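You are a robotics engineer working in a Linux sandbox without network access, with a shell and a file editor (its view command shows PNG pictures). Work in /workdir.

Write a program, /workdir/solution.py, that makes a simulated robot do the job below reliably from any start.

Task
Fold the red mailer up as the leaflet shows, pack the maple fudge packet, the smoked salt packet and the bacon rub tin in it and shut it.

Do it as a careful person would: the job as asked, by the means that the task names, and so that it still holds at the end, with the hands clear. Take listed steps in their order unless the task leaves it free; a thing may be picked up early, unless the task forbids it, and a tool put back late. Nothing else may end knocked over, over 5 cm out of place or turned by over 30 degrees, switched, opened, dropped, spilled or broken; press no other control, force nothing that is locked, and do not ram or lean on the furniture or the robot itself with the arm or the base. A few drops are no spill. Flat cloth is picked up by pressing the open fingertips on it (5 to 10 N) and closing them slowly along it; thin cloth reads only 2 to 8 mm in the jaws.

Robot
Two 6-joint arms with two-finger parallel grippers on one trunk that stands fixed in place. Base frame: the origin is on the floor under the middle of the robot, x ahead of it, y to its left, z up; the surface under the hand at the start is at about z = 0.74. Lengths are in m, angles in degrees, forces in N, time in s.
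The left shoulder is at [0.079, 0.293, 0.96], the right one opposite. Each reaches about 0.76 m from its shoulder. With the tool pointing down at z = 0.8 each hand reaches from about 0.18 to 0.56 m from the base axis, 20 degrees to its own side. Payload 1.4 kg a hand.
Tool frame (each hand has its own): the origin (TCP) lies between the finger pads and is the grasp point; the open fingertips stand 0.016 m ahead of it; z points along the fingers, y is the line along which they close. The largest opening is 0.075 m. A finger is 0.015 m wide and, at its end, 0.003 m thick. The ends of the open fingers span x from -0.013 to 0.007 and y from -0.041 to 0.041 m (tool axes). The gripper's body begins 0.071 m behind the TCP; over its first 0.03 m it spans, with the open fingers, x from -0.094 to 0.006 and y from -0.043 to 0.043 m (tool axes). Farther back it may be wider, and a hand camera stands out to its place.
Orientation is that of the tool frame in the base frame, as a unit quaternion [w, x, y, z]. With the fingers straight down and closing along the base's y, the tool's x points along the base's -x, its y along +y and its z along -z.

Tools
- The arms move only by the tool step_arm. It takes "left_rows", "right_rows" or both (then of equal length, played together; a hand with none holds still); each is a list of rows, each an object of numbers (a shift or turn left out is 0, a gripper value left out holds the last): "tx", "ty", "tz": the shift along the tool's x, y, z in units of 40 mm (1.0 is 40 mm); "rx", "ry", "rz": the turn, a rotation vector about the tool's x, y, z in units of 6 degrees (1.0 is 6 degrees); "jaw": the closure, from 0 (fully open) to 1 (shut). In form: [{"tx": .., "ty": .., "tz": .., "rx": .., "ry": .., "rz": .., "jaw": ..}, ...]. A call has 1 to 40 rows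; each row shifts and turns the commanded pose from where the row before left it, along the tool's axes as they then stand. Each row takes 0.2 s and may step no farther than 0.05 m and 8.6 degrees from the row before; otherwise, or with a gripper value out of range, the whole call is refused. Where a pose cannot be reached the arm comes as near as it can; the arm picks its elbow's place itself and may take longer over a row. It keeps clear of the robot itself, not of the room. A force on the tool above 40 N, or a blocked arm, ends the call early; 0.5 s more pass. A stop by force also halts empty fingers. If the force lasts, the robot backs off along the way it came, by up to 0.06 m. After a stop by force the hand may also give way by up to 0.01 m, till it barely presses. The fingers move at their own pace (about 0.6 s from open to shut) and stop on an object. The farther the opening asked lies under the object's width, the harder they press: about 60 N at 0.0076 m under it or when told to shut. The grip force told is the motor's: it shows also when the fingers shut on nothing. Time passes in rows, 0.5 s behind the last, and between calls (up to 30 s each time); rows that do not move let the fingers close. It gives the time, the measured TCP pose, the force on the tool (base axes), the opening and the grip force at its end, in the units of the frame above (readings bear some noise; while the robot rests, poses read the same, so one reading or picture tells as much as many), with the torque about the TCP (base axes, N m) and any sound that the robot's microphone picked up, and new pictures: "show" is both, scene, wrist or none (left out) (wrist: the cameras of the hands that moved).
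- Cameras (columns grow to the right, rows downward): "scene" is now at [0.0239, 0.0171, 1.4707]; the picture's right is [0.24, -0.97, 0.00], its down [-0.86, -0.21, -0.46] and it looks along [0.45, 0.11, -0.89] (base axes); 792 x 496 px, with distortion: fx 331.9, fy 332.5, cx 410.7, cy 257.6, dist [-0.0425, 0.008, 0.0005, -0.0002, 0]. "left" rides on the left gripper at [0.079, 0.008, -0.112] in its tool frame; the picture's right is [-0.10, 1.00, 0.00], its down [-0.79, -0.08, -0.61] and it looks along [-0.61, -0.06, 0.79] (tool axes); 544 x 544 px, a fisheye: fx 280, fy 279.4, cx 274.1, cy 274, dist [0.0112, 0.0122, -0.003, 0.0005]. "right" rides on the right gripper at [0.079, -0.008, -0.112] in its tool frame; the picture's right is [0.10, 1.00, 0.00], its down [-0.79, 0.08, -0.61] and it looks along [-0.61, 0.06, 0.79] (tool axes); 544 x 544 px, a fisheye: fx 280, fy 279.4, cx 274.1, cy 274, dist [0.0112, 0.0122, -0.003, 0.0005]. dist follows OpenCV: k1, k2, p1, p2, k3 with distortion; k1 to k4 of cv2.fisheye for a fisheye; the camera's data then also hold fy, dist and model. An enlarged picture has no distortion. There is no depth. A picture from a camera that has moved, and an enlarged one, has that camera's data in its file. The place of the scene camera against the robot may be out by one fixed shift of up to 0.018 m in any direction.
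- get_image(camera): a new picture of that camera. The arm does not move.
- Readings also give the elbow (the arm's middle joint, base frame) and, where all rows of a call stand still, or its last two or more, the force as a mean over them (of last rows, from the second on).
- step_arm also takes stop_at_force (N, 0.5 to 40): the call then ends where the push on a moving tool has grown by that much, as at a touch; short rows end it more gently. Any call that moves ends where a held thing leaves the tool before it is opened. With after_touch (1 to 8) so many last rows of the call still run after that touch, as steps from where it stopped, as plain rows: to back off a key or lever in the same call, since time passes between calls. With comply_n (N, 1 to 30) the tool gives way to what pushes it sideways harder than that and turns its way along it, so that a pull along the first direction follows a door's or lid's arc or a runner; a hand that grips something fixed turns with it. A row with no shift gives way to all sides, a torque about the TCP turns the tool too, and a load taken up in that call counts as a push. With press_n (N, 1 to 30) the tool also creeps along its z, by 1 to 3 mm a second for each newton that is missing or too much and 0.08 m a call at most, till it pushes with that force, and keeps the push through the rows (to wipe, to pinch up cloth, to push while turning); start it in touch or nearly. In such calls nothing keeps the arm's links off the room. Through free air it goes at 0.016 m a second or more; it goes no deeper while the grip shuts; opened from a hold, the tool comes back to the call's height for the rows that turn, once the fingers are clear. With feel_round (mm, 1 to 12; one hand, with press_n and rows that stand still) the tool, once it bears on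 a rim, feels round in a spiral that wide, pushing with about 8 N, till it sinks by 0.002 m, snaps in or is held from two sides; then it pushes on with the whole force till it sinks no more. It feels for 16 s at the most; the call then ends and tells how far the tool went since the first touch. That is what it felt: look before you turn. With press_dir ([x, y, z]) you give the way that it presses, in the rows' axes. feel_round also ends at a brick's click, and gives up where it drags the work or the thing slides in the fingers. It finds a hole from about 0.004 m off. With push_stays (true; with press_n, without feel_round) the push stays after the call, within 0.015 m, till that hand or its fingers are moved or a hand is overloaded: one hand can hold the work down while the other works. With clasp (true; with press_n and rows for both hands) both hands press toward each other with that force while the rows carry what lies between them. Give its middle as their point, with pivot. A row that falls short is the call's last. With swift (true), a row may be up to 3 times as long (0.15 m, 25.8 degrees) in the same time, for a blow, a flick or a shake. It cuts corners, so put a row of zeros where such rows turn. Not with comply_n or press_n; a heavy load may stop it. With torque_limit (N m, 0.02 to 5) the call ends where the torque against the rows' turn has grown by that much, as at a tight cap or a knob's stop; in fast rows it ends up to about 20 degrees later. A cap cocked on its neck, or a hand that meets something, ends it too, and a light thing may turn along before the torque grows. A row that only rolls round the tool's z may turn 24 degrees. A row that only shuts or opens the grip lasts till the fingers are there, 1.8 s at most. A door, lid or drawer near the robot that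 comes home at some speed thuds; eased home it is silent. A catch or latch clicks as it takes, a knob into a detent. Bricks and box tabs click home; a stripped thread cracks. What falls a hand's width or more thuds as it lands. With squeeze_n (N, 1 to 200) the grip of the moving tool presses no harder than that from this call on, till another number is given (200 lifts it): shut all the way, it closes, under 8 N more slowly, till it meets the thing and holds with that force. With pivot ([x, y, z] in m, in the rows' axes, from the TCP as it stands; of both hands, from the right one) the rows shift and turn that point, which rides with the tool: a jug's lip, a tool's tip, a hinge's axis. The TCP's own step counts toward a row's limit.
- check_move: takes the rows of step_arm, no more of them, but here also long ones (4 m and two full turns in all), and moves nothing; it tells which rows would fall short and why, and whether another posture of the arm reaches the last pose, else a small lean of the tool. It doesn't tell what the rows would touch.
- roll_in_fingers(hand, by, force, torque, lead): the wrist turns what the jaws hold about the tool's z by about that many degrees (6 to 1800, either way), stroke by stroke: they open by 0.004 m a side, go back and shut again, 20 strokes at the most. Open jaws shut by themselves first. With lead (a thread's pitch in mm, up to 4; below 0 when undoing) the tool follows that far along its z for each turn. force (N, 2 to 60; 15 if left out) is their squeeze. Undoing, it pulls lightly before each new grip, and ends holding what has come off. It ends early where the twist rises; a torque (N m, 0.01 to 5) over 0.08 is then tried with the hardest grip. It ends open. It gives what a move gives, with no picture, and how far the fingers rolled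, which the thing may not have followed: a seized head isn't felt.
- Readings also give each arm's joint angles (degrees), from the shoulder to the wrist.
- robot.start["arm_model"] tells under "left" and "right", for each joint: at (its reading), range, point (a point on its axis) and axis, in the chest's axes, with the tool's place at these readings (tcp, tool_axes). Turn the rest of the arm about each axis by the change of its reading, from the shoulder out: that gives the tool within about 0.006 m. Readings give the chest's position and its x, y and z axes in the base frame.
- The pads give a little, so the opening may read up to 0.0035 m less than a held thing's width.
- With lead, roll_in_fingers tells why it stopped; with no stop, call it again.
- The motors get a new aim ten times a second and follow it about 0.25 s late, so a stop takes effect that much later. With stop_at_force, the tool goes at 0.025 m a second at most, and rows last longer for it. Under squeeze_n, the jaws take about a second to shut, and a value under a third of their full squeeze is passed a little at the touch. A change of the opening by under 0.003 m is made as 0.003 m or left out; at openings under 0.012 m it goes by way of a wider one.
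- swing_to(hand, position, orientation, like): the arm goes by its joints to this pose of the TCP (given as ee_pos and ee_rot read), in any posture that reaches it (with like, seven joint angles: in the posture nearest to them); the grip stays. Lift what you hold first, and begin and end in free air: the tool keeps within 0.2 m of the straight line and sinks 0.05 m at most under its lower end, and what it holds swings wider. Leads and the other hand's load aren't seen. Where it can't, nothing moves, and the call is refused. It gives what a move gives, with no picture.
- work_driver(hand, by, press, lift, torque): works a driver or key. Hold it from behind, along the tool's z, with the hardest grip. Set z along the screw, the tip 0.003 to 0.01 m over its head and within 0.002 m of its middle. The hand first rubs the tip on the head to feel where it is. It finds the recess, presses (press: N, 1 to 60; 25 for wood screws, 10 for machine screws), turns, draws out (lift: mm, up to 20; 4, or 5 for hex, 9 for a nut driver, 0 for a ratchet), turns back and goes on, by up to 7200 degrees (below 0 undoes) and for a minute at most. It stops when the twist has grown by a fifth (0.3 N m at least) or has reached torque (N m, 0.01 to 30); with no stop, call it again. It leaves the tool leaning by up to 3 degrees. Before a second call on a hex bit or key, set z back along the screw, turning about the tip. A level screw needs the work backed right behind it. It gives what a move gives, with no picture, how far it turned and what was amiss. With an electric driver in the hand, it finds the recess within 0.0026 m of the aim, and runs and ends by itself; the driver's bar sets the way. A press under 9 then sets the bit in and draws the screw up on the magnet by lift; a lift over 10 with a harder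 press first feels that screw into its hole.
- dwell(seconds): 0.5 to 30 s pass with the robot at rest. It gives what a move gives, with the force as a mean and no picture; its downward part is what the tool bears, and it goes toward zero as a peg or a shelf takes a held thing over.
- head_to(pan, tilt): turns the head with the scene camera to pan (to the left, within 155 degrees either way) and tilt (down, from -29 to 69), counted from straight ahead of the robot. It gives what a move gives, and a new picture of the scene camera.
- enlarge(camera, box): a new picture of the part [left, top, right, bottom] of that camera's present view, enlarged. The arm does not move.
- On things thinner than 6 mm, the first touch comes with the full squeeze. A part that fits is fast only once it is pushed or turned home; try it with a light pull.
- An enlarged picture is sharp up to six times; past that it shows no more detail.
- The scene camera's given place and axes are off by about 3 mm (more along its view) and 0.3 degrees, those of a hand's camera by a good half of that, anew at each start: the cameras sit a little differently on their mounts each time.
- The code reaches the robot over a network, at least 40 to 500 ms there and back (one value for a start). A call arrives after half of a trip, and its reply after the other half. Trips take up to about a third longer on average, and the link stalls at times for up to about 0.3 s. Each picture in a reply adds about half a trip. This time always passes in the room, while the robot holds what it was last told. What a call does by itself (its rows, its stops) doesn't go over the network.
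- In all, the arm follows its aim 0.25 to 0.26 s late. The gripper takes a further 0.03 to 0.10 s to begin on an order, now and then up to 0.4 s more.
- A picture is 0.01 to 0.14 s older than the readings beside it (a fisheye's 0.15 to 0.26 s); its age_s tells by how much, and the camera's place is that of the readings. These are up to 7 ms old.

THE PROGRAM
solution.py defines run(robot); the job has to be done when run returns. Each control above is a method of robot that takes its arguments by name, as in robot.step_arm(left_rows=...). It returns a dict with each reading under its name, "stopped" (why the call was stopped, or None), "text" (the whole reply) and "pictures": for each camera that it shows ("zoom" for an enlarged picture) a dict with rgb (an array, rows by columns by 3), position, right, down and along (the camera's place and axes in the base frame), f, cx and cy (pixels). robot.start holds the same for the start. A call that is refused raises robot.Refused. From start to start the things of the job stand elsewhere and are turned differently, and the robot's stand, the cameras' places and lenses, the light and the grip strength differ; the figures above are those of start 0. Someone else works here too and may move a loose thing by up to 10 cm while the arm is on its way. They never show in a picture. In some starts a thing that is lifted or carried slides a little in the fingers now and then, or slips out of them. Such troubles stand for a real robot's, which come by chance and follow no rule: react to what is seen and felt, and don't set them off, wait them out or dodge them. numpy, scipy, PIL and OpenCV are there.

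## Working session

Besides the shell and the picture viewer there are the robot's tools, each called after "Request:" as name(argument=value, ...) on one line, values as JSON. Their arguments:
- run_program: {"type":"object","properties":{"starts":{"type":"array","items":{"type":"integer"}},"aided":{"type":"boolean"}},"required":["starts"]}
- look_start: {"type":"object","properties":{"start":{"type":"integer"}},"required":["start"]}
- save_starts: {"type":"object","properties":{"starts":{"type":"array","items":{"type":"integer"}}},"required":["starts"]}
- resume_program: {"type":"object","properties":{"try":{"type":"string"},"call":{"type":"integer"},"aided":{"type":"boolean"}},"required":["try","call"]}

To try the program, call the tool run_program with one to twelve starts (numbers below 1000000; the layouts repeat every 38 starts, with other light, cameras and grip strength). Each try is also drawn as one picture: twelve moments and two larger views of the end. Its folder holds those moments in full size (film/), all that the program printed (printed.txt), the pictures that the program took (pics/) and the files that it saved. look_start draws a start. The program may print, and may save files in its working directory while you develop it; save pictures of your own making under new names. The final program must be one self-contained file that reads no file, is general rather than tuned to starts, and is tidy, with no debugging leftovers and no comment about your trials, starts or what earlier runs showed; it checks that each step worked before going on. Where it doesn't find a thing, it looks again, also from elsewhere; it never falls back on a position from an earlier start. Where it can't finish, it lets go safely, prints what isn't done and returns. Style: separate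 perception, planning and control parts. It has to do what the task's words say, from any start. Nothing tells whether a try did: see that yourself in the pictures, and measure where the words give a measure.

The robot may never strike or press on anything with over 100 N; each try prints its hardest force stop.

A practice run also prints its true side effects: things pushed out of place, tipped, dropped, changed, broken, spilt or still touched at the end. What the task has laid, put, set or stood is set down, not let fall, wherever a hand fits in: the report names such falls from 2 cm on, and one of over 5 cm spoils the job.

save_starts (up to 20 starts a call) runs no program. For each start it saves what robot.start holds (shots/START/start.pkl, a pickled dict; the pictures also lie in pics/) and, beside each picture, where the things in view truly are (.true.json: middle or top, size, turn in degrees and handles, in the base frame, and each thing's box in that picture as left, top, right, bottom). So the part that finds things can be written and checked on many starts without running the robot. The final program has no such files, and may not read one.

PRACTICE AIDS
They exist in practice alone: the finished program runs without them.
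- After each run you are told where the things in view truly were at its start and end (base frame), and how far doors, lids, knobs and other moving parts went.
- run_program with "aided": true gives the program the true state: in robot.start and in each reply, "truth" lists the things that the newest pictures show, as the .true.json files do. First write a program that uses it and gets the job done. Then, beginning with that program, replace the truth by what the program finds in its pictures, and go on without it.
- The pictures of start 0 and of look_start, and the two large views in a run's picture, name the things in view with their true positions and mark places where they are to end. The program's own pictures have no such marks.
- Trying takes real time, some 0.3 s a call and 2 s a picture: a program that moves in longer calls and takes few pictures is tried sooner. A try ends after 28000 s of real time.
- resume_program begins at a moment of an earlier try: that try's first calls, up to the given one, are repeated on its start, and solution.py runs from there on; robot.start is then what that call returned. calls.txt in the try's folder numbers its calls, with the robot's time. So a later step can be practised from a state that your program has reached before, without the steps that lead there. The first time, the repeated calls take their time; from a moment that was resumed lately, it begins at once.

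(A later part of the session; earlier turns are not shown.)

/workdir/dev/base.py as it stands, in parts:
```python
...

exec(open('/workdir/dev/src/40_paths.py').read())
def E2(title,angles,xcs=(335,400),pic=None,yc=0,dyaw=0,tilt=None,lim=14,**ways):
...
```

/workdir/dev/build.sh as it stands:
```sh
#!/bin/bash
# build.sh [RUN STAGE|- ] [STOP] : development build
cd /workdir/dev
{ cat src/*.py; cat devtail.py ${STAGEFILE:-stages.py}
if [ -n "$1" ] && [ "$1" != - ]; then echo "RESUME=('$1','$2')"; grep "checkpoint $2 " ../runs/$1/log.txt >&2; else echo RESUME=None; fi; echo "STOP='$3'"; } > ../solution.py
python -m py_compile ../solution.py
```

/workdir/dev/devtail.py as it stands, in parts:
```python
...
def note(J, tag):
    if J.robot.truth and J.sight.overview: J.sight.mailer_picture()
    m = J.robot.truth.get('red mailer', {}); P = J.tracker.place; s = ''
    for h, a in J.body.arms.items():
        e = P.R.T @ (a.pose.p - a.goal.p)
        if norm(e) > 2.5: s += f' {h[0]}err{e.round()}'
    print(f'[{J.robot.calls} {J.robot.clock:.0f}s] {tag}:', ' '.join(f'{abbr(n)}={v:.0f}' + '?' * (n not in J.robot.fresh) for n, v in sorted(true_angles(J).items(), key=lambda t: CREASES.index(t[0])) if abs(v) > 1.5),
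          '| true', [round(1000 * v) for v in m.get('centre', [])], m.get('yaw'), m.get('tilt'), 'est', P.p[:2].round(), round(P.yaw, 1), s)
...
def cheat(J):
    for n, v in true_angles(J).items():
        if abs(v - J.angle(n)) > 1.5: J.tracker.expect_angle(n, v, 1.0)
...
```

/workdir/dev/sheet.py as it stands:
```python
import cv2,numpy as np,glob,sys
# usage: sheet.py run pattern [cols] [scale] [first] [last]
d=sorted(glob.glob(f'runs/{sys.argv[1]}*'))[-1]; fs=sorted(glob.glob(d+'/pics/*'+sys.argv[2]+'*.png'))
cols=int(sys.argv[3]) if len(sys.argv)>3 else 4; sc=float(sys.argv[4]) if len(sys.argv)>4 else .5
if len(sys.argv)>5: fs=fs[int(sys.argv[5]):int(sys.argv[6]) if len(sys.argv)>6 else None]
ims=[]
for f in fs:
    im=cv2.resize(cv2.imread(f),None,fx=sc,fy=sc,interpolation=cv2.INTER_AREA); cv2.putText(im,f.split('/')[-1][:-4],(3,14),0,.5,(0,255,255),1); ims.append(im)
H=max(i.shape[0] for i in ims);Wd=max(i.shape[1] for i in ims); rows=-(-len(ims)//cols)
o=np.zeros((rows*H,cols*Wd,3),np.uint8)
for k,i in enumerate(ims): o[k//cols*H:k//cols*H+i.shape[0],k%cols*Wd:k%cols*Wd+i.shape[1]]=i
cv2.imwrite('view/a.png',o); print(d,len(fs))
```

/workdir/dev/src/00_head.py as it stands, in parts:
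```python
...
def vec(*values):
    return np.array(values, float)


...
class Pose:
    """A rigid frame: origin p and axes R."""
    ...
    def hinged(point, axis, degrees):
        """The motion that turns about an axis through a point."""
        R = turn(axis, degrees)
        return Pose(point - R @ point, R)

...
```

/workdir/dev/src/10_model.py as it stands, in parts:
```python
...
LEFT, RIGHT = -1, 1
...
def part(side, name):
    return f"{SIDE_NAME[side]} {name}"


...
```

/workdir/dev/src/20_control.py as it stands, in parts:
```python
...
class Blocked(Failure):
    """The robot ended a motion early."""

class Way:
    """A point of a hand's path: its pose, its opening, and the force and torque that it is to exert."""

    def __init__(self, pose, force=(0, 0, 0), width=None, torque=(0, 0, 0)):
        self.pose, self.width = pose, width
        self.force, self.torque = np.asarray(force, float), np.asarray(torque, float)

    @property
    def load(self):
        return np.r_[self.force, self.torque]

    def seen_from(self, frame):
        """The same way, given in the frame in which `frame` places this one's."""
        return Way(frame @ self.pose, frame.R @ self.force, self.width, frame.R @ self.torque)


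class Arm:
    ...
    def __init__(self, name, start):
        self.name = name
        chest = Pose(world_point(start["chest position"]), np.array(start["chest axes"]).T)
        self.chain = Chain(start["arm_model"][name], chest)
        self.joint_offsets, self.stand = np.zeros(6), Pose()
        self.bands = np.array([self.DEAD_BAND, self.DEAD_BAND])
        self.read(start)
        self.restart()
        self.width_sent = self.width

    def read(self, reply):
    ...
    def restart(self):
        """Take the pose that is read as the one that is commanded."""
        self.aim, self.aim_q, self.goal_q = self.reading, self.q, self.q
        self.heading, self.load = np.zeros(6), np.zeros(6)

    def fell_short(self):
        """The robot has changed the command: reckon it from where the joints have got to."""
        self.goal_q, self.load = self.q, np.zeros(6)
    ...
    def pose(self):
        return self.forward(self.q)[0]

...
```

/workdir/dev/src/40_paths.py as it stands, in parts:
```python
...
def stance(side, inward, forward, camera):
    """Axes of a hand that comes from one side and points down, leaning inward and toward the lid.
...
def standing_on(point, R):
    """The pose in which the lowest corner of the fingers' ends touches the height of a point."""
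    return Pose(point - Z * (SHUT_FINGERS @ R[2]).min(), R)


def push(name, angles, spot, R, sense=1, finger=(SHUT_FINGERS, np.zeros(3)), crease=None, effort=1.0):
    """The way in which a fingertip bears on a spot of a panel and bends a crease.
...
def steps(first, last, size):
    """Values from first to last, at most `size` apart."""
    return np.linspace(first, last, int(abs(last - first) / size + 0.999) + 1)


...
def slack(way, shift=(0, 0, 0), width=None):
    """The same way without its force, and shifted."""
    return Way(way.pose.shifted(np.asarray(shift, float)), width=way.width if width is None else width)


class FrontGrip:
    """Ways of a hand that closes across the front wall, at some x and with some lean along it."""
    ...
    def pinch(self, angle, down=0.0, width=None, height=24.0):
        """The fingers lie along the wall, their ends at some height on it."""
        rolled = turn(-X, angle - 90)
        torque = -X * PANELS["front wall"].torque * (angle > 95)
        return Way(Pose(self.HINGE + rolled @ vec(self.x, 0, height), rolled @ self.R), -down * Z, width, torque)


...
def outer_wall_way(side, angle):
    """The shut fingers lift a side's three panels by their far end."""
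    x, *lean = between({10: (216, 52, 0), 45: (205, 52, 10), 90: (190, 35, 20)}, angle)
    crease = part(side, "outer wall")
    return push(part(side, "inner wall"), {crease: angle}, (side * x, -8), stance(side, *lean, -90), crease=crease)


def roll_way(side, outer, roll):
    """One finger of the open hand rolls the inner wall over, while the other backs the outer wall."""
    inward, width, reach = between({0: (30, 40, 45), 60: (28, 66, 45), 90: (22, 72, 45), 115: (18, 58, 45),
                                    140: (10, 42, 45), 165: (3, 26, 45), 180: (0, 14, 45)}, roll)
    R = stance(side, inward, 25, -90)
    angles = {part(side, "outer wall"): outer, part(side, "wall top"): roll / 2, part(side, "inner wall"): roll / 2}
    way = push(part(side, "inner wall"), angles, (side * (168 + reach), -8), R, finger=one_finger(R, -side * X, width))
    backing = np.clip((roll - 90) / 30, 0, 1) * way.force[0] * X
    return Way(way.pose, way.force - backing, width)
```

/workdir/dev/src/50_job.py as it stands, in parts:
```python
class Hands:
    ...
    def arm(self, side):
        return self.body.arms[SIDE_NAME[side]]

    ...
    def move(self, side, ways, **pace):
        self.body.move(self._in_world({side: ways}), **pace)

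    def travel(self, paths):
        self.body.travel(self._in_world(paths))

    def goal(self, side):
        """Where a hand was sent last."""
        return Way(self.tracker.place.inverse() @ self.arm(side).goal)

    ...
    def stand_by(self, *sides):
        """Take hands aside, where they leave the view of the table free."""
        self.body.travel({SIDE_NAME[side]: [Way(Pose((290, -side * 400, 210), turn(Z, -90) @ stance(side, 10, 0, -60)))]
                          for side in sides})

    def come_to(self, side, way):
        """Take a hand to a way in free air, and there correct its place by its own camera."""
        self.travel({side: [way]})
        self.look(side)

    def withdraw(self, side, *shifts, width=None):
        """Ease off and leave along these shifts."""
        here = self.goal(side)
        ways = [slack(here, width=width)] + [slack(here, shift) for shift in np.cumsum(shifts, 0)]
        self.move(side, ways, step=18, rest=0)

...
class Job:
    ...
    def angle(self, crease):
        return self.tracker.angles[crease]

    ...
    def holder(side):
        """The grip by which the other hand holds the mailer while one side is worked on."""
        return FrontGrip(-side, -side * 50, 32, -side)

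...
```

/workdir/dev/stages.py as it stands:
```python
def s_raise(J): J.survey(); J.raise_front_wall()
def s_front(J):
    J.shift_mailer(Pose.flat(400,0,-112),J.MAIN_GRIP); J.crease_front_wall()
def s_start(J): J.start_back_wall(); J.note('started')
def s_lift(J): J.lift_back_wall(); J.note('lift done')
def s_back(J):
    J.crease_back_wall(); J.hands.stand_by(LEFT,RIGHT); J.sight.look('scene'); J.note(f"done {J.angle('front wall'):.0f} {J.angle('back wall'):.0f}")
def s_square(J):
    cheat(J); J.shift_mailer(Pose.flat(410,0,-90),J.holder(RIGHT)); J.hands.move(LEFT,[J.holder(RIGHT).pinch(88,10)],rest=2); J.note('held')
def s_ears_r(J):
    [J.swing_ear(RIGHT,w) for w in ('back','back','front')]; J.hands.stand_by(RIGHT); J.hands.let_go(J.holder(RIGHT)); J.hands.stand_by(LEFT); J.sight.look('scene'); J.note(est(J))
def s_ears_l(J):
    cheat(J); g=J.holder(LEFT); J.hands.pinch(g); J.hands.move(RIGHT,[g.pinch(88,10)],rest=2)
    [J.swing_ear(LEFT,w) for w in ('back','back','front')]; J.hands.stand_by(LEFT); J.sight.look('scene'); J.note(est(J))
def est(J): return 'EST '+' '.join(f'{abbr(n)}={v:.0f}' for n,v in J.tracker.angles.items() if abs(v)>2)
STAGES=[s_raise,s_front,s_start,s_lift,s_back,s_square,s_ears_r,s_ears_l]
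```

View /workdir/view/a.png

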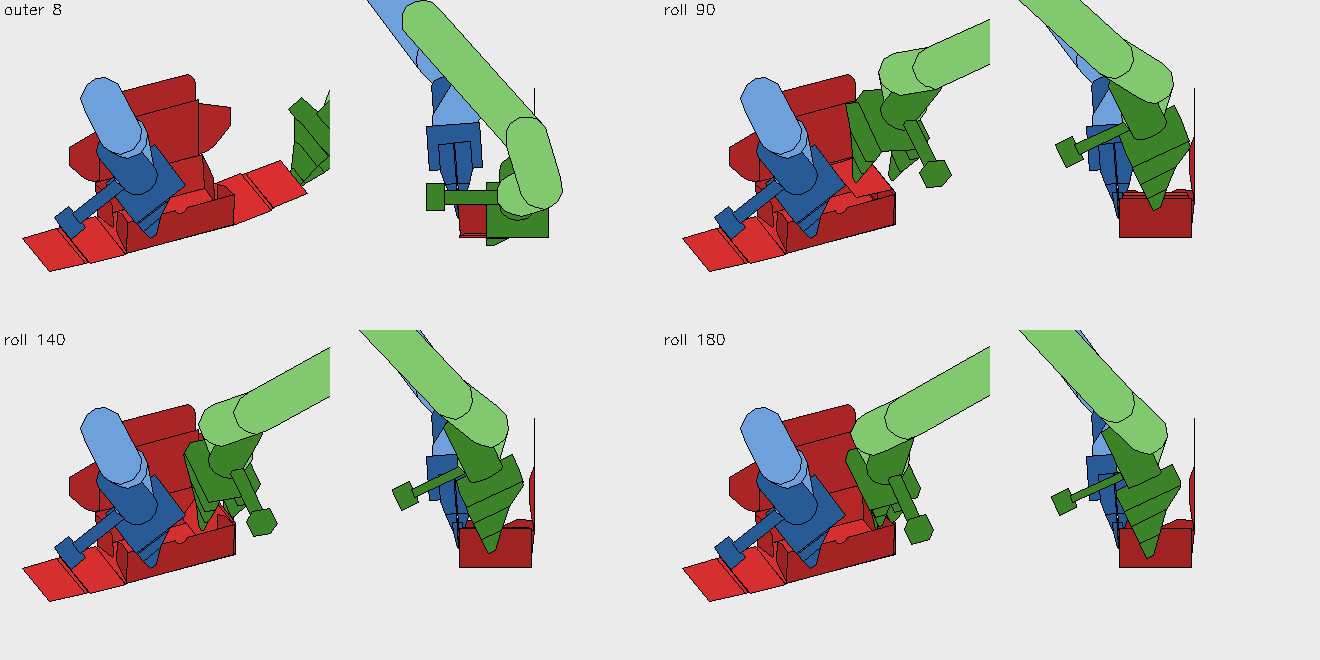

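```bash
cd /workdir/dev; python - <<'E'
s=open('src/40_paths.py').read()
s=s.replace("R = stance(side, inward, 25, -90)","R = stance(side, inward, 27, -90)")
s=s.replace("140: (10, 42, 45), 165: (3, 26, 45), 180: (0, 14, 45)}","140: (12, 44, 45), 165: (5, 27, 45), 180: (2, 15, 45)}")
open('src/40_paths.py','w').write(s)
s=open('src/50_job.py').read()
s=s.replace("FrontGrip(-side, -side * 50, 32, -side)","FrontGrip(-side, -side * 58, 35, -side)")
s=s.rstrip()+'''

    def raise_outer_wall(self, side, grip):
        """Tip the mailer so that a finger gets under the side's far end, and lift that upright."""
        hands = self.hands
        floor = Way(standing_on(vec(side * 216, -8, 1.5), outer_wall_way(side, 0).pose.R), width=0)
        hands.come_to(side, slack(floor, side * 45 * X + 45 * Z))
        hands.move(-side, [grip.pinch(86).seen_from(Pose.hinged(-side * 230 * X, -side * Y, 5))], rest=2)
        self.note("tipped")
        hands.move(side, [slack(floor, side * 42 * X + 10 * Z), slack(floor, side * 28 * X), floor], step=9)
        hands.move(-side, [grip.pinch(86), grip.pinch(86, 15)], step=8)
        self.note("wedged")
        hands.move(side, [outer_wall_way(side, angle) for angle in steps(14, 90, 8)], rest=2)
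        self.note("outer up")

    def roll_inner_wall(self, side):
        hands = self.hands
        for a, b in ((0, 60), (70, 110), (120, 180)):
            hands.move(side, [roll_way(side, 90, roll) for roll in steps(a, b, 10)], step=9, rest=2)
            self.note(f"rolled {b}")
        hands.move(side, [slack(roll_way(side, 90, 180), width=0)], rest=4, squeeze_n=30)
        self.note(f"pinched {hands.arm(side).width:.1f}")
        hands.move(side, [slack(hands.goal(side), width=40)], rest=2, squeeze_n=200)
        hands.withdraw(side, 80 * Z - 30 * Y)
        self.note("let go")
'''
open('src/50_job.py','w').write(s)
s=open('stages.py').read()
s=s.replace("STAGES=[s_raise,s_front,s_start,s_lift,s_back,s_square,s_ears_r,s_ears_l]","""def s_outer_l(J): cheat(J); J.raise_outer_wall(LEFT,FrontGrip(RIGHT,50,32,RIGHT))
def s_roll_l(J): J.roll_inner_wall(LEFT); J.hands.stand_by(LEFT); J.note('away')
STAGES=[s_raise,s_front,s_start,s_lift,s_back,s_square,s_ears_r,s_ears_l,s_outer_l,s_roll_l]""")
open('stages.py','w').write(s)
E
./build.sh 036_start17 s_ears_l
```

```text
=== checkpoint s_ears_l call 153
```

Request:
resume_program(try="036_start17", call=153, aided=true)

```text
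start 17: the program ran to its end; ended at 372 s after 15 calls; force stops 0; side effects: gift box front is still touched; gift box left side is still touched; gift box left inner is still touched; picture: runs/037_start17/film.png
truly, at the start (base frame, m): red mailer middle [0.456, 0.002, 0.741], turned -93.0 degrees; maple fudge packet middle [0.568, 0.217, 0.749], turned 133.0 degrees; red mailer inside top [0.46, 0.002, 0.743], turned -93.0 degrees; smoked salt packet middle [0.448, 0.338, 0.749], turned -59.0 degrees; bacon rub tin middle [0.681, -0.278, 0.749], turned 152.0 degrees; red mailer right front ear middle [0.364, -0.114, 0.741], turned to -0.0 degrees (shut 90.0, open 0.0); red mailer left front ear middle [0.375, 0.126, 0.741], turned to -0.0 degrees (shut 90.0, open 0.0); red mailer left inner wall middle [0.465, 0.201, 0.741], turned to 0.0 degrees (shut 90.0, open 0.0); red mailer left wall top middle [0.464, 0.167, 0.741], turned to 0.0 degrees (shut 90.0, open 0.0); red mailer front wall middle [0.369, 0.006, 0.741], turned to 0.0 degrees (shut 90.0, open 0.0); red mailer right outer wall middle [0.45, -0.128, 0.741], turned to -0.0 degrees (shut 90.0, open 0.0); red mailer right wall top middle [0.449, -0.163, 0.741], turned to 0.0 degrees (shut 90.0, open 0.0); red mailer left outer wall middle [0.462, 0.132, 0.741], turned to -0.0 degrees (shut 90.0, open 0.0); red mailer right inner wall middle [0.447, -0.197, 0.741], turned to 0.0 degrees (shut 90.0, open 0.0); red mailer right back ear middle [0.537, -0.122, 0.741], turned to 0.0 degrees (shut 90.0, open 0.0); red mailer left back ear middle [0.548, 0.118, 0.741], turned to 0.0 degrees (shut 90.0, open 0.0)
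truly, at the end (base frame, m): red mailer middle [0.392, 0.001, 0.741], turned -92.0 degrees; maple fudge packet middle [0.572, 0.213, 0.749], turned 129.0 degrees; red mailer inside top [0.396, 0.001, 0.743], turned -92.0 degrees; smoked salt packet middle [0.448, 0.338, 0.749], turned -59.0 degrees; bacon rub tin middle [0.681, -0.278, 0.749], turned 152.0 degrees; red mailer left front ear middle [0.362, 0.097, 0.773], turned to 89.5 degrees (shut 90.0, open 0.0); red mailer left inner wall middle [0.395, 0.088, 0.778], turned to 111.2 degrees (shut 90.0, open 0.0); red mailer left outer wall middle [0.395, 0.1, 0.773], turned to 89.5 degrees (shut 90.0, open 0.0); red mailer left wall top middle [0.395, 0.097, 0.806], turned to 57.8 degrees (shut 90.0, open 0.0); red mailer right front ear middle [0.356, -0.088, 0.773], turned to 100.1 degrees (shut 90.0, open 0.0); red mailer left back ear middle [0.432, 0.095, 0.776], turned to 89.4 degrees (shut 90.0, open 0.0); red mailer front wall middle [0.334, 0.003, 0.773], turned to 86.8 degrees (shut 90.0, open 0.0); red mailer right outer wall middle [0.388, -0.129, 0.742], turned to 0.7 degrees (shut 90.0, open 0.0); red mailer right back ear middle [0.427, -0.093, 0.776], turned to 94.8 degrees (shut 90.0, open 0.0); red mailer left lid wing middle [0.468, 0.109, 0.859], turned to 0.3 degrees (shut 90.0, open 0.0); red mailer back wall middle [0.454, -0.001, 0.773], turned to 79.3 degrees (shut 90.0, open 0.0)
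truly, parts that move: red mailer right front ear turns from 90 (shut) to 0 (open) degrees: -0 at the start, -5.1 to 172 on the way, 100.1 at the end; red mailer left front ear turns from 90 (shut) to 0 (open) degrees: -0 at the start, -5.1 to 165.1 on the way, 89.5 at the end; red mailer left inner wall turns from 90 (shut) to 0 (open) degrees: 0 at the start, 0 to 111.2 on the way, 111.2 at the end; red mailer left wall top turns from 90 (shut) to 0 (open) degrees: 0 at the start, -0.6 to 57.8 on the way, 57.8 at the end; red mailer front wall turns from 90 (shut) to 0 (open) degrees: 0 at the start, 0 to 90.3 on the way, 86.8 at the end; red mailer right outer wall turns from 90 (shut) to 0 (open) degrees: -0 at the start, -0 to 3.1 on the way, 0.7 at the end; red mailer right wall top turns from 90 (shut) to 0 (open) degrees: 0 at the start, 0 to 0 on the way, 0 at the end; red mailer left outer wall turns from 90 (shut) to 0 (open) degrees: -0 at the start, -0.2 to 90.6 on the way, 89.5 at the end
```

```bash
cd /workdir; cat $(ls -d runs/* | tail -1)/log.txt | tail -40; python dev/sheet.py 037 zoom 3 .6
```

```text
[157 354s] tipped: fw=83 bw=78 l=6? lfe=95 lbe=96? rfe=100 rbe=95 row=3 rlw=7? | true [385, -4, 752] -92.0 5 est [402.   7.] -89.6  lerr[-0.  3. -1.] rerr[ 6. -6. -6.]
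[160 359s] wedged: fw=87 bw=78 l=6? lfe=95 lbe=96 low=5 lwt=3 liw=2 rfe=100 rbe=95 rlw=7? | true [392, 1, 742] -92.0 0 est [402.   7.] -89.6  lerr[-1. -2. -3.] rerr[ 5. -0. -4.]
[162 364s] outer up: fw=87 bw=78? l=6? lfe=95 lbe=96 low=89 lwt=4 liw=4 rfe=100 rbe=95 rlw=7? | true [392, 1, 741] -92.0 0 est [402.   7.] -89.6  lerr[ 6. -1.  2.] rerr[ 5.  0. -4.]
=== checkpoint s_outer_l call 162
[164 367s] rolled 60: fw=87 bw=78? l=6? lfe=95 lbe=96 low=91 lwt=46 liw=13 rfe=100 rbe=95 rlw=7? | true [392, 1, 741] -92.0 0 est [402.   7.] -89.6  lerr[ 8. -5.  0.] rerr[ 4.  0. -4.]
[166 369s] rolled 110: fw=87 bw=78 l=6? lfe=95 lbe=99 low=90 lwt=57 liw=59 rfe=100 rbe=95 rlw=7? | true [392, 1, 741] -92.0 0 est [402.   7.] -89.6  lerr[-0. -7. -4.] rerr[ 4.  0. -4.]
   STOPPED 167 stopped in row 9 (left hand): the held thing left the tool; the commanded pose is now the measured one
Traceback (most recent call last):
  File "solution.py", line 1397, in run
    f(J); checkpoint(J, f.__name__)
    ~^^^
  File "solution.py", line 1417, in s_roll_l
    def s_roll_l(J): J.roll_inner_wall(LEFT); J.hands.stand_by(LEFT); J.note('away')
                     ~~~~~~~~~~~~~~~~~^^^^^^
  File "solution.py", line 1315, in roll_inner_wall
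    hands.move(side, [roll_way(side, 90, roll) for roll in steps(a, b, 10)], step=9, rest=2)
    ~~~~~~~~~~^^^^^^^^^^^^^^^^^^^^^^^^^^^^^^^^^^^^^^^^^^^^^^^^^^^^^^^^^^^^^^^^^^^^^^^^^^^^^^
  File "solution.py", line 1072, in move
    self.body.move(self._in_world({side: ways}), **pace)
    ~~~~~~~~~~~~~~^^^^^^^^^^^^^^^^^^^^^^^^^^^^^^^^^^^^^^
  File "solution.py", line 466, in move
    self._play(rows, rest, **options)
    ~~~~~~~~~~^^^^^^^^^^^^^^^^^^^^^^^
  File "solution.py", line 488, in _play
    raise Blocked(reply["stopped"])
<run_path>.Blocked: stopped in row 9 (left hand): the held thing left the tool; the commanded pose is now the measured one
[168 372s] end: fw=87 bw=79 l=6? lfe=90 lbe=89 low=90 lwt=58 liw=111 rfe=100 rbe=95 rlw=7? | true [392, 1, 741] -92.0 0 est [402.   7.] -89.6  rerr[ 2.  1. -3.]
runs/037_start17 7
```

View /workdir/view/a.png

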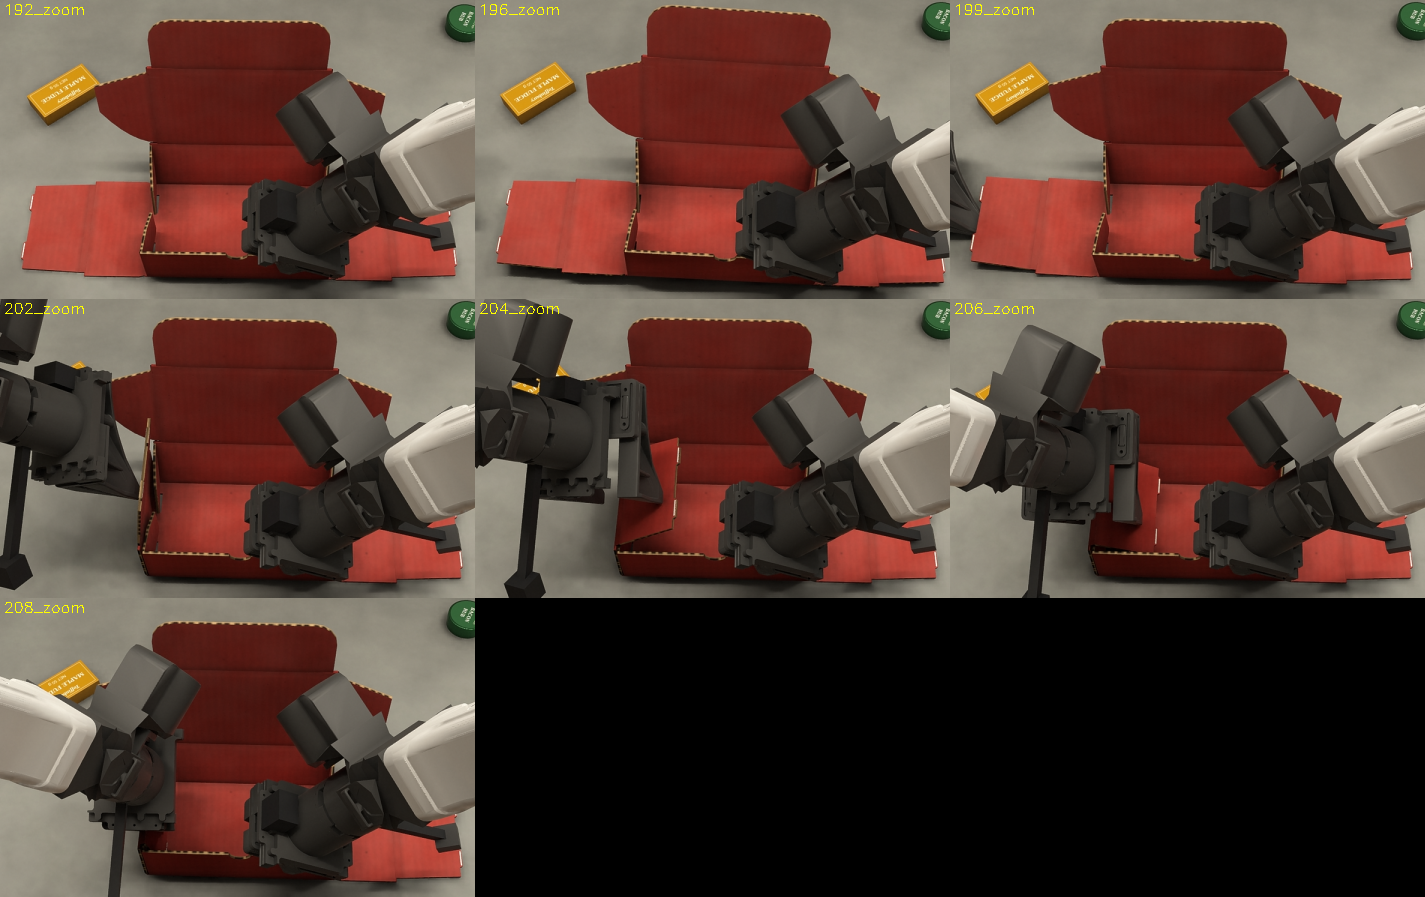

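```bash
cd /workdir/dev; python - <<'E'
s=open('src/20_control.py').read()
s=s.replace('''class Way:''','''class Lost(Blocked):
    """The robot ended a motion because something went out of the fingers."""


class Way:''',1)
s=s.replace('''                raise Blocked(reply["stopped"])''','''                raise (Lost if "left the tool" in reply["stopped"] else Blocked)(reply["stopped"])''')
s=s.replace('''        self.heading, self.load = np.zeros(6), np.zeros(6)

    def fell''','''        self.heading, self.load = np.zeros(6), np.zeros(6)
        self.width_sent = self.width

    def fell''')
s=s.replace('''        self.restart()
        self.width_sent = self.width
''','''        self.restart()
''')
open('src/20_control.py','w').write(s)
s=open('src/50_job.py').read()
s=s.replace('''        for a, b in ((0, 60), (70, 110), (120, 180)):
            hands.move(side, [roll_way(side, 90, roll) for roll in steps(a, b, 10)], step=9, rest=2)
            self.note(f"rolled {b}")
''','''        for a, b in ((0, 60), (70, 110), (120, 140), (150, 160), (170, 180)):
            for _ in range(3):
                try:
                    hands.move(side, [roll_way(side, 90, roll) for roll in steps(a, b, 10)], step=9, rest=2)
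                    break
                except Lost:
                    a = b
            self.note(f"rolled {b}")
''')
s=s.rstrip()+'''

    def right_back_wall(self, side):
        """Push the lid's wing from behind till the back wall stands upright."""
        def way(angle):
            return push(part(side, "lid wing"), {**self.tracker.angles, "back wall": angle}, (side * 118, 186),
                        stance(side, 58, -20, -90), crease="back wall", effort=0.2)

        first = self.angle("back wall") - 8
        self.hands.travel({side: [slack(way(first), side * 50 * X, 0)]})
        self.hands.move(side, [way(angle) for angle in steps(first, 96, 6)], rest=3)
        self.note("nudged")
        self.hands.move(side, [slack(way(first + 4))], rest=0)
        self.hands.withdraw(side, side * 60 * X)
        self.note("upright")
'''
open('src/50_job.py','w').write(s)
s=open('stages.py').read()
s=s.replace("def s_outer_l(J): cheat(J); ","def s_outer_l(J): cheat(J); J.right_back_wall(LEFT); cheat(J); ")
open('stages.py','w').write(s)
E
./build.sh 036_start17 s_ears_l
```

```text
=== checkpoint s_ears_l call 153
```

Request:
resume_program(try="036_start17", call=153, aided=true)

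```text
start 17: the program ran to its end; ended at 395 s after 33 calls; force stops 0; side effects: gift box front is still touched; picture: runs/038_start17/film.png
truly, at the start (base frame, m): red mailer middle [0.456, 0.002, 0.741], turned -93.0 degrees; maple fudge packet middle [0.568, 0.217, 0.749], turned 133.0 degrees; red mailer inside top [0.46, 0.002, 0.743], turned -93.0 degrees; smoked salt packet middle [0.448, 0.338, 0.749], turned -59.0 degrees; bacon rub tin middle [0.681, -0.278, 0.749], turned 152.0 degrees; red mailer right front ear middle [0.364, -0.114, 0.741], turned to -0.0 degrees (shut 90.0, open 0.0); red mailer left front ear middle [0.375, 0.126, 0.741], turned to -0.0 degrees (shut 90.0, open 0.0); red mailer left inner wall middle [0.465, 0.201, 0.741], turned to 0.0 degrees (shut 90.0, open 0.0); red mailer left wall top middle [0.464, 0.167, 0.741], turned to 0.0 degrees (shut 90.0, open 0.0); red mailer front wall middle [0.369, 0.006, 0.741], turned to 0.0 degrees (shut 90.0, open 0.0); red mailer right outer wall middle [0.45, -0.128, 0.741], turned to -0.0 degrees (shut 90.0, open 0.0); red mailer right wall top middle [0.449, -0.163, 0.741], turned to 0.0 degrees (shut 90.0, open 0.0); red mailer left outer wall middle [0.462, 0.132, 0.741], turned to -0.0 degrees (shut 90.0, open 0.0); red mailer right inner wall middle [0.447, -0.197, 0.741], turned to 0.0 degrees (shut 90.0, open 0.0); red mailer right back ear middle [0.537, -0.122, 0.741], turned to 0.0 degrees (shut 90.0, open 0.0); red mailer left back ear middle [0.548, 0.118, 0.741], turned to 0.0 degrees (shut 90.0, open 0.0)
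truly, at the end (base frame, m): red mailer middle [0.392, 0.002, 0.742], turned -92.0 degrees; maple fudge packet middle [0.572, 0.213, 0.749], turned 129.0 degrees; red mailer inside top [0.396, 0.002, 0.743], turned -92.0 degrees; smoked salt packet middle [0.448, 0.338, 0.749], turned -59.0 degrees; bacon rub tin middle [0.681, -0.278, 0.749], turned 152.0 degrees; red mailer right front ear middle [0.355, -0.087, 0.773], turned to 100.1 degrees (shut 90.0, open 0.0); red mailer front wall middle [0.333, 0.004, 0.773], turned to 86.6 degrees (shut 90.0, open 0.0); red mailer right back ear middle [0.422, -0.091, 0.773], turned to 94.8 degrees (shut 90.0, open 0.0); red mailer right outer wall middle [0.388, -0.128, 0.742], turned to 0.7 degrees (shut 90.0, open 0.0); red mailer right wall top middle [0.387, -0.163, 0.742], turned to 0.2 degrees (shut 90.0, open 0.0); red mailer back wall middle [0.45, 0.001, 0.773], turned to 86.3 degrees (shut 90.0, open 0.0); red mailer right lid wing middle [0.443, -0.109, 0.86], turned to 7.4 degrees (shut 90.0, open 0.0); red mailer lid middle [0.449, 0.001, 0.859], turned to 6.5 degrees (shut 90.0, open 0.0); red mailer left front ear middle [0.361, 0.099, 0.773], turned to 88.4 degrees (shut 90.0, open 0.0); red mailer right inner wall middle [0.386, -0.197, 0.743], turned to 0.1 degrees (shut 90.0, open 0.0); red mailer left back ear middle [0.428, 0.097, 0.773], turned to 88.4 degrees (shut 90.0, open 0.0)
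truly, parts that move: red mailer right front ear turns from 90 (shut) to 0 (open) degrees: -0 at the start, -0 to 100.1 on the way, 100.1 at the end; red mailer left front ear turns from 90 (shut) to 0 (open) degrees: -0 at the start, -0 to 106.6 on the way, 88.4 at the end; red mailer left inner wall turns from 90 (shut) to 0 (open) degrees: 0 at the start, 0 to 93.8 on the way, 51 at the end; red mailer left wall top turns from 90 (shut) to 0 (open) degrees: 0 at the start, -0.4 to 95.8 on the way, 50.8 at the end; red mailer front wall turns from 90 (shut) to 0 (open) degrees: 0 at the start, 0 to 87.9 on the way, 86.6 at the end; red mailer right outer wall turns from 90 (shut) to 0 (open) degrees: -0 at the start, -0 to 2.9 on the way, 0.7 at the end; red mailer right wall top turns from 90 (shut) to 0 (open) degrees: 0 at the start, 0 to 0.2 on the way, 0.2 at the end; red mailer left outer wall turns from 90 (shut) to 0 (open) degrees: -0 at the start, -0 to 90.5 on the way, 50.2 at the end
```

```bash
cd /workdir; cat $(ls -d runs/* | tail -1)/log.txt | tail -40
```

```text
   MISS left 53 [508. 174. 123.] [-1. 71. 39. 86. 35. -2.]
   MISS left 21 [504. 144. 122.] [ 2. 73. 34. 86. 34.  2.]
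   MISS left 35 [507. 124. 123.] [ 4. 74. 32. 86. 33.  5.]
[156 356s] nudged: fw=88 bw=92 l=8 lfe=95 lbe=96 llw=4 rfe=100 rbe=95 rlw=7 | true [393, 5, 742] -91.0 0 est [403.   7.] -90.5  lerr[-1. -0. -5.] rerr[ 1. -2. -3.]
   MISS left 23 [499. 124. 126.] [ 4. 73. 34. 86. 33.  4.]
   MISS left 3 [497. 154. 126.] [ 1. 76. 30. 86. 34. -2.]
[159 360s] upright: fw=87 bw=90 l=7 lfe=95 lbe=96? rfe=100 rbe=95 rlw=7 | true [393, 5, 741] -91.0 0 est [403.   7.] -90.5  lerr[-3. 14.  1.] rerr[ 1. -2. -3.]
[163 364s] tipped: fw=84 bw=88 l=7? lfe=95 lbe=96? rfe=100 rbe=95 row=3 rlw=7 | true [385, -3, 752] -91.0 5 est [402.   8.] -89.5  lerr[ 0. -1. -5.] rerr[ 6. -6. -8.]
[166 369s] wedged: fw=87 bw=87 l=7? lfe=95 lbe=96 low=6 lwt=3 liw=2 rfe=100 rbe=95 rlw=7? | true [391, 2, 742] -92.0 0 est [402.   8.] -89.5  rerr[ 4. -1. -4.]
[168 375s] outer up: fw=87 bw=87? l=7? lfe=95 lbe=96 low=89 lwt=5 liw=4 rfe=100 rbe=95 rlw=7? | true [391, 2, 742] -92.0 0 est [402.   8.] -89.5  lerr[5. 1. 6.] rerr[ 4. -1. -4.]
=== checkpoint s_outer_l call 168
[170 378s] rolled 60: fw=87 bw=87? l=7 lfe=95 lbe=96 low=90 lwt=48 liw=13 rfe=100 rbe=95 rlw=7? | true [391, 2, 741] -92.0 0 est [402.   8.] -89.5  lerr[ 9. -4. -1.] rerr[ 4. -1. -4.]
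[172 380s] rolled 110: fw=88 bw=87 l=7? lfe=107 lbe=96 low=88 lwt=76 liw=38 rfe=100 rbe=95 rlw=7? | true [391, 2, 742] -92.0 1 est [402.   8.] -89.5  lerr[ 0. -6. -3.] rerr[ 4. -1. -4.]
[174 382s] rolled 140: fw=87 bw=87 l=7? lfe=89 lbe=89 low=88 lwt=89 liw=56 rfe=100 rbe=95 rlw=7? | true [391, 2, 742] -92.0 0 est [402.   8.] -89.5  lerr[-0. -6. -4.] rerr[ 4. -1. -4.]
[176 383s] rolled 160: fw=87 bw=87 l=7? lfe=89 lbe=89 low=89 lwt=96 liw=61 rfe=100 rbe=95 rlw=7? | true [391, 2, 741] -92.0 0 est [402.   8.] -89.5  lerr[ 5. -4. -1.] rerr[ 4. -1. -4.]
[178 385s] rolled 180: fw=87 bw=86 l=7? lfe=89 lbe=89 low=89 lwt=79 liw=91 rfe=100 rbe=95 rlw=7? | true [391, 2, 741] -92.0 0 est [402.   8.] -89.5  lerr[ 8. -4.  3.] rerr[ 4. -1. -4.]
[180 387s] pinched 16.1: fw=87 bw=86 l=7? lfe=89 lbe=89 low=89 lwt=77 liw=94 rfe=100 rbe=95 rlw=7? | true [391, 2, 741] -92.0 0 est [402.   8.] -89.5  lerr[ 7. -3.  3.] rerr[ 4. -1. -4.]
[183 391s] let go: fw=87 bw=86? l=7? lfe=88 lbe=88 low=50 lwt=51 liw=51 rfe=100 rbe=95 rlw=7? | true [391, 2, 742] -92.0 0 est [402.   8.] -89.5  lerr[1. 4. 4.] rerr[ 4. -1. -4.]
[185 395s] away: fw=87 bw=86 l=6 lfe=88 lbe=88 low=50? lwt=51? liw=51? rfe=100 rbe=95 rlw=7 | true [392, 2, 742] -92.0 0 est [402.   8.] -89.5  lerr[1. 2. 3.] rerr[ 4. -0. -4.]
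=== checkpoint s_roll_l call 185
[186 395s] end: fw=87 bw=86 l=6 lfe=88 lbe=88 low=50? lwt=51? liw=51? rfe=100 rbe=95 rlw=7 | true [392, 2, 742] -92.0 0 est [402.   8.] -89.5  lerr[1. 2. 3.] rerr[ 4. -0. -4.]
```

```bash
cd /workdir/dev
python - <<'E'
s=open('src/40_paths.py').read()
s=s.replace("140: (12, 44, 45), 165: (5, 27, 45), 180: (2, 15, 45)}","140: (12, 46, 48), 165: (5, 30, 54), 180: (2, 22, 55)}")
open('src/40_paths.py','w').write(s)
s=open('src/50_job.py').read()
s=s.replace('''        hands.move(side, [slack(roll_way(side, 90, 180), width=0)], rest=4, squeeze_n=30)
        self.note(f"pinched {hands.arm(side).width:.1f}")
''','''        for squeeze in (20, 35, 50, 200):
            try:
                hands.move(side, [slack(roll_way(side, 90, 180), side * -5 * X, 0)], rest=4, squeeze_n=squeeze)
            except Lost:
                print("lost")
            self.note(f"pinched {hands.arm(side).width:.1f}")
''')
open('src/50_job.py','w').write(s)
E
./build.sh 038_start17 s_outer_l
```

```text
=== checkpoint s_outer_l call 168
```

Request:
resume_program(try="038_start17", call=168, aided=true)

```text
start 17: the program ran to its end; ended at 402 s after 25 calls; force stops 0; side effects: gift box front is still touched; picture: runs/039_start17/film.png
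truly, at the start (base frame, m): red mailer middle [0.456, 0.002, 0.741], turned -93.0 degrees; maple fudge packet middle [0.568, 0.217, 0.749], turned 133.0 degrees; red mailer inside top [0.46, 0.002, 0.743], turned -93.0 degrees; smoked salt packet middle [0.448, 0.338, 0.749], turned -59.0 degrees; bacon rub tin middle [0.681, -0.278, 0.749], turned 152.0 degrees; red mailer right front ear middle [0.364, -0.114, 0.741], turned to -0.0 degrees (shut 90.0, open 0.0); red mailer left front ear middle [0.375, 0.126, 0.741], turned to -0.0 degrees (shut 90.0, open 0.0); red mailer left inner wall middle [0.465, 0.201, 0.741], turned to 0.0 degrees (shut 90.0, open 0.0); red mailer left wall top middle [0.464, 0.167, 0.741], turned to 0.0 degrees (shut 90.0, open 0.0); red mailer front wall middle [0.369, 0.006, 0.741], turned to 0.0 degrees (shut 90.0, open 0.0); red mailer right outer wall middle [0.45, -0.128, 0.741], turned to -0.0 degrees (shut 90.0, open 0.0); red mailer right wall top middle [0.449, -0.163, 0.741], turned to 0.0 degrees (shut 90.0, open 0.0); red mailer left outer wall middle [0.462, 0.132, 0.741], turned to -0.0 degrees (shut 90.0, open 0.0); red mailer right inner wall middle [0.447, -0.197, 0.741], turned to 0.0 degrees (shut 90.0, open 0.0); red mailer right back ear middle [0.537, -0.122, 0.741], turned to 0.0 degrees (shut 90.0, open 0.0); red mailer left back ear middle [0.548, 0.118, 0.741], turned to 0.0 degrees (shut 90.0, open 0.0)
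truly, at the end (base frame, m): red mailer middle [0.396, 0.001, 0.742], turned -93.0 degrees; maple fudge packet middle [0.572, 0.213, 0.749], turned 129.0 degrees; red mailer inside top [0.4, 0.001, 0.743], turned -93.0 degrees; smoked salt packet middle [0.448, 0.338, 0.749], turned -59.0 degrees; bacon rub tin middle [0.681, -0.278, 0.749], turned 152.0 degrees; red mailer right front ear middle [0.358, -0.088, 0.774], turned to 100.1 degrees (shut 90.0, open 0.0); red mailer front wall middle [0.337, 0.004, 0.773], turned to 86.1 degrees (shut 90.0, open 0.0); red mailer right back ear middle [0.425, -0.094, 0.773], turned to 94.7 degrees (shut 90.0, open 0.0); red mailer right outer wall middle [0.39, -0.129, 0.742], turned to 0.6 degrees (shut 90.0, open 0.0); red mailer right wall top middle [0.388, -0.164, 0.743], turned to 0.2 degrees (shut 90.0, open 0.0); red mailer back wall middle [0.454, -0.002, 0.773], turned to 86.9 degrees (shut 90.0, open 0.0); red mailer right lid wing middle [0.444, -0.112, 0.86], turned to 7.4 degrees (shut 90.0, open 0.0); red mailer lid middle [0.453, -0.002, 0.86], turned to 6.1 degrees (shut 90.0, open 0.0); red mailer left front ear middle [0.367, 0.097, 0.773], turned to 89.5 degrees (shut 90.0, open 0.0); red mailer right inner wall middle [0.386, -0.198, 0.744], turned to 0.1 degrees (shut 90.0, open 0.0); red mailer left inner wall middle [0.4, 0.092, 0.776], turned to 107.6 degrees (shut 90.0, open 0.0)
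truly, parts that move: red mailer right front ear turns from 90 (shut) to 0 (open) degrees: -0 at the start, -0 to 100.1 on the way, 100.1 at the end; red mailer left front ear turns from 90 (shut) to 0 (open) degrees: -0 at the start, -0 to 98.5 on the way, 89.5 at the end; red mailer left inner wall turns from 90 (shut) to 0 (open) degrees: 0 at the start, 0 to 109.1 on the way, 107.6 at the end; red mailer left wall top turns from 90 (shut) to 0 (open) degrees: 0 at the start, -0.4 to 80.7 on the way, 71.4 at the end; red mailer front wall turns from 90 (shut) to 0 (open) degrees: 0 at the start, 0 to 87.7 on the way, 86.1 at the end; red mailer right outer wall turns from 90 (shut) to 0 (open) degrees: -0 at the start, -0 to 2.9 on the way, 0.6 at the end; red mailer right wall top turns from 90 (shut) to 0 (open) degrees: 0 at the start, 0 to 0.2 on the way, 0.2 at the end; red mailer left outer wall turns from 90 (shut) to 0 (open) degrees: -0 at the start, -0 to 90.5 on the way, 89.8 at the end
```

```bash
cd /workdir; cat $(ls -d runs/* | tail -1)/log.txt | tail -40 | sed 's/rfe=100 rbe=95 rlw=7?*//; s/| true.*-89.5//'
```

```text
[170 378s] rolled 60: fw=87 bw=87? l=7 lfe=95 lbe=96 low=90 lwt=47 liw=12    lerr[ 8. -3.  0.] rerr[ 4. -1. -4.]
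[172 380s] rolled 110: fw=87 bw=88 l=7? lfe=98 lbe=96 low=84 lwt=71 liw=45 llw=3    lerr[-4. -4. -1.] rerr[ 4. -1. -4.]
   STOPPED 173 stopped in row 4 (left hand): the held thing left the tool; the commanded pose is now the measured one
[175 383s] rolled 140: fw=86 bw=87 l=7? lfe=89 lbe=89 low=87 lwt=68 liw=79    lerr[ 0. -3. -3.] rerr[ 2.  1. -3.]
[177 385s] rolled 160: fw=86 bw=87 l=7? lfe=89 lbe=89 low=88 lwt=78 liw=82    lerr[ 4. -3. -3.] rerr[ 1.  2. -2.]
[179 386s] rolled 180: fw=86 bw=87 l=7? lfe=89 lbe=89 low=89 lwt=81 liw=88    lerr[12. -0.  1.] rerr[ 1.  2. -3.]
[181 388s] pinched 10.9: fw=86 bw=87 l=7? lfe=90 lbe=90 low=90 lwt=70 liw=109    lerr[ 4. -0.  1.] rerr[ 2.  2. -3.]
[183 390s] pinched 8.8: fw=86 bw=87 l=7? lfe=90 lbe=90 low=90 lwt=71 liw=109    lerr[2. 0. 1.] rerr[ 2.  3. -2.]
[185 392s] pinched 8.8: fw=86 bw=87 l=7? lfe=90 lbe=90 low=90 lwt=71 liw=109    rerr[ 2.  3. -2.]
[187 394s] pinched 8.8: fw=86 bw=87 l=7? lfe=90 lbe=90 low=90 lwt=72 liw=109    rerr[ 2.  3. -2.]
[190 398s] let go: fw=86 bw=87? l=7? lfe=90 lbe=90 low=90 lwt=71 liw=108    lerr[2. 4. 4.] rerr[ 2.  3. -2.]
[192 402s] away: fw=86 bw=87 l=6 lfe=90 lbe=90? low=90? lwt=71? liw=108    lerr[1. 2. 2.] rerr[ 2.  3. -2.]
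=== checkpoint s_roll_l call 192
[193 402s] end: fw=86 bw=87 l=6 lfe=90 lbe=90? low=90? lwt=71? liw=108    lerr[1. 2. 2.] rerr[ 2.  3. -2.]
```

```bash
cd /workdir; ls runs/039_start17/pics | tail -4; python - <<'E'
import cv2,glob
f=sorted(glob.glob('runs/039_start17/pics/*zoom.png'))[-1]
im=cv2.imread(f);cv2.imwrite('view/a.png',cv2.resize(im[150:480,80:480],None,fx=2.5,fy=2.5,interpolation=cv2.INTER_CUBIC))
E
grep -i -E "click|sound|heard" runs/039_start17/*.txt | head
```

```text
235_zoom.json
235_zoom.png
236_zoom.json
236_zoom.png
```

View /workdir/view/a.png

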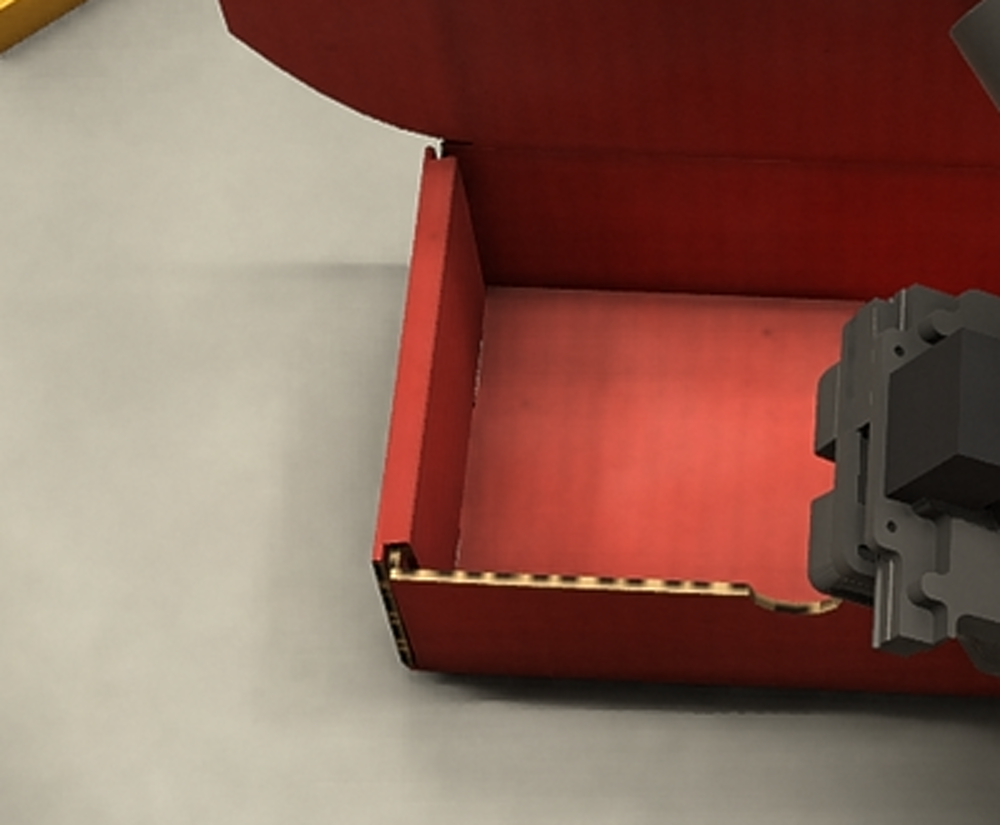

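```bash
cd /workdir/dev; python - <<'E'
s=open('stages.py').read()
s=s.replace("STAGES=[s_raise,s_front,s_start,s_lift,s_back,s_square,s_ears_r,s_ears_l,s_outer_l,s_roll_l]","""def s_seat(J):
    h=J.hands; cheat(J); side=LEFT
    w=Way(standing_on(vec(side*93.5,0,68),stance(side,8,25,-90)),width=4)
    h.come_to(side,slack(w,40*Z)); h.move(side,[slack(w,8*Z),w],step=8,rest=2)
    for f in (5,10,15,20,25):
        J.body.heard=''
        h.move(side,[Way(w.pose,-f*Z)],rest=3); J.note(f'press {f}')
        if f==25: print(J.body.heard)
    h.withdraw(side,50*Z); h.stand_by(side); J.note('seated')
STAGES=[s_raise,s_front,s_start,s_lift,s_back,s_square,s_ears_r,s_ears_l,s_outer_l,s_roll_l,s_seat]""")
open('stages.py','w').write(s)
E
./build.sh 039_start17 s_roll_l
```

```text
=== checkpoint s_roll_l call 192
```

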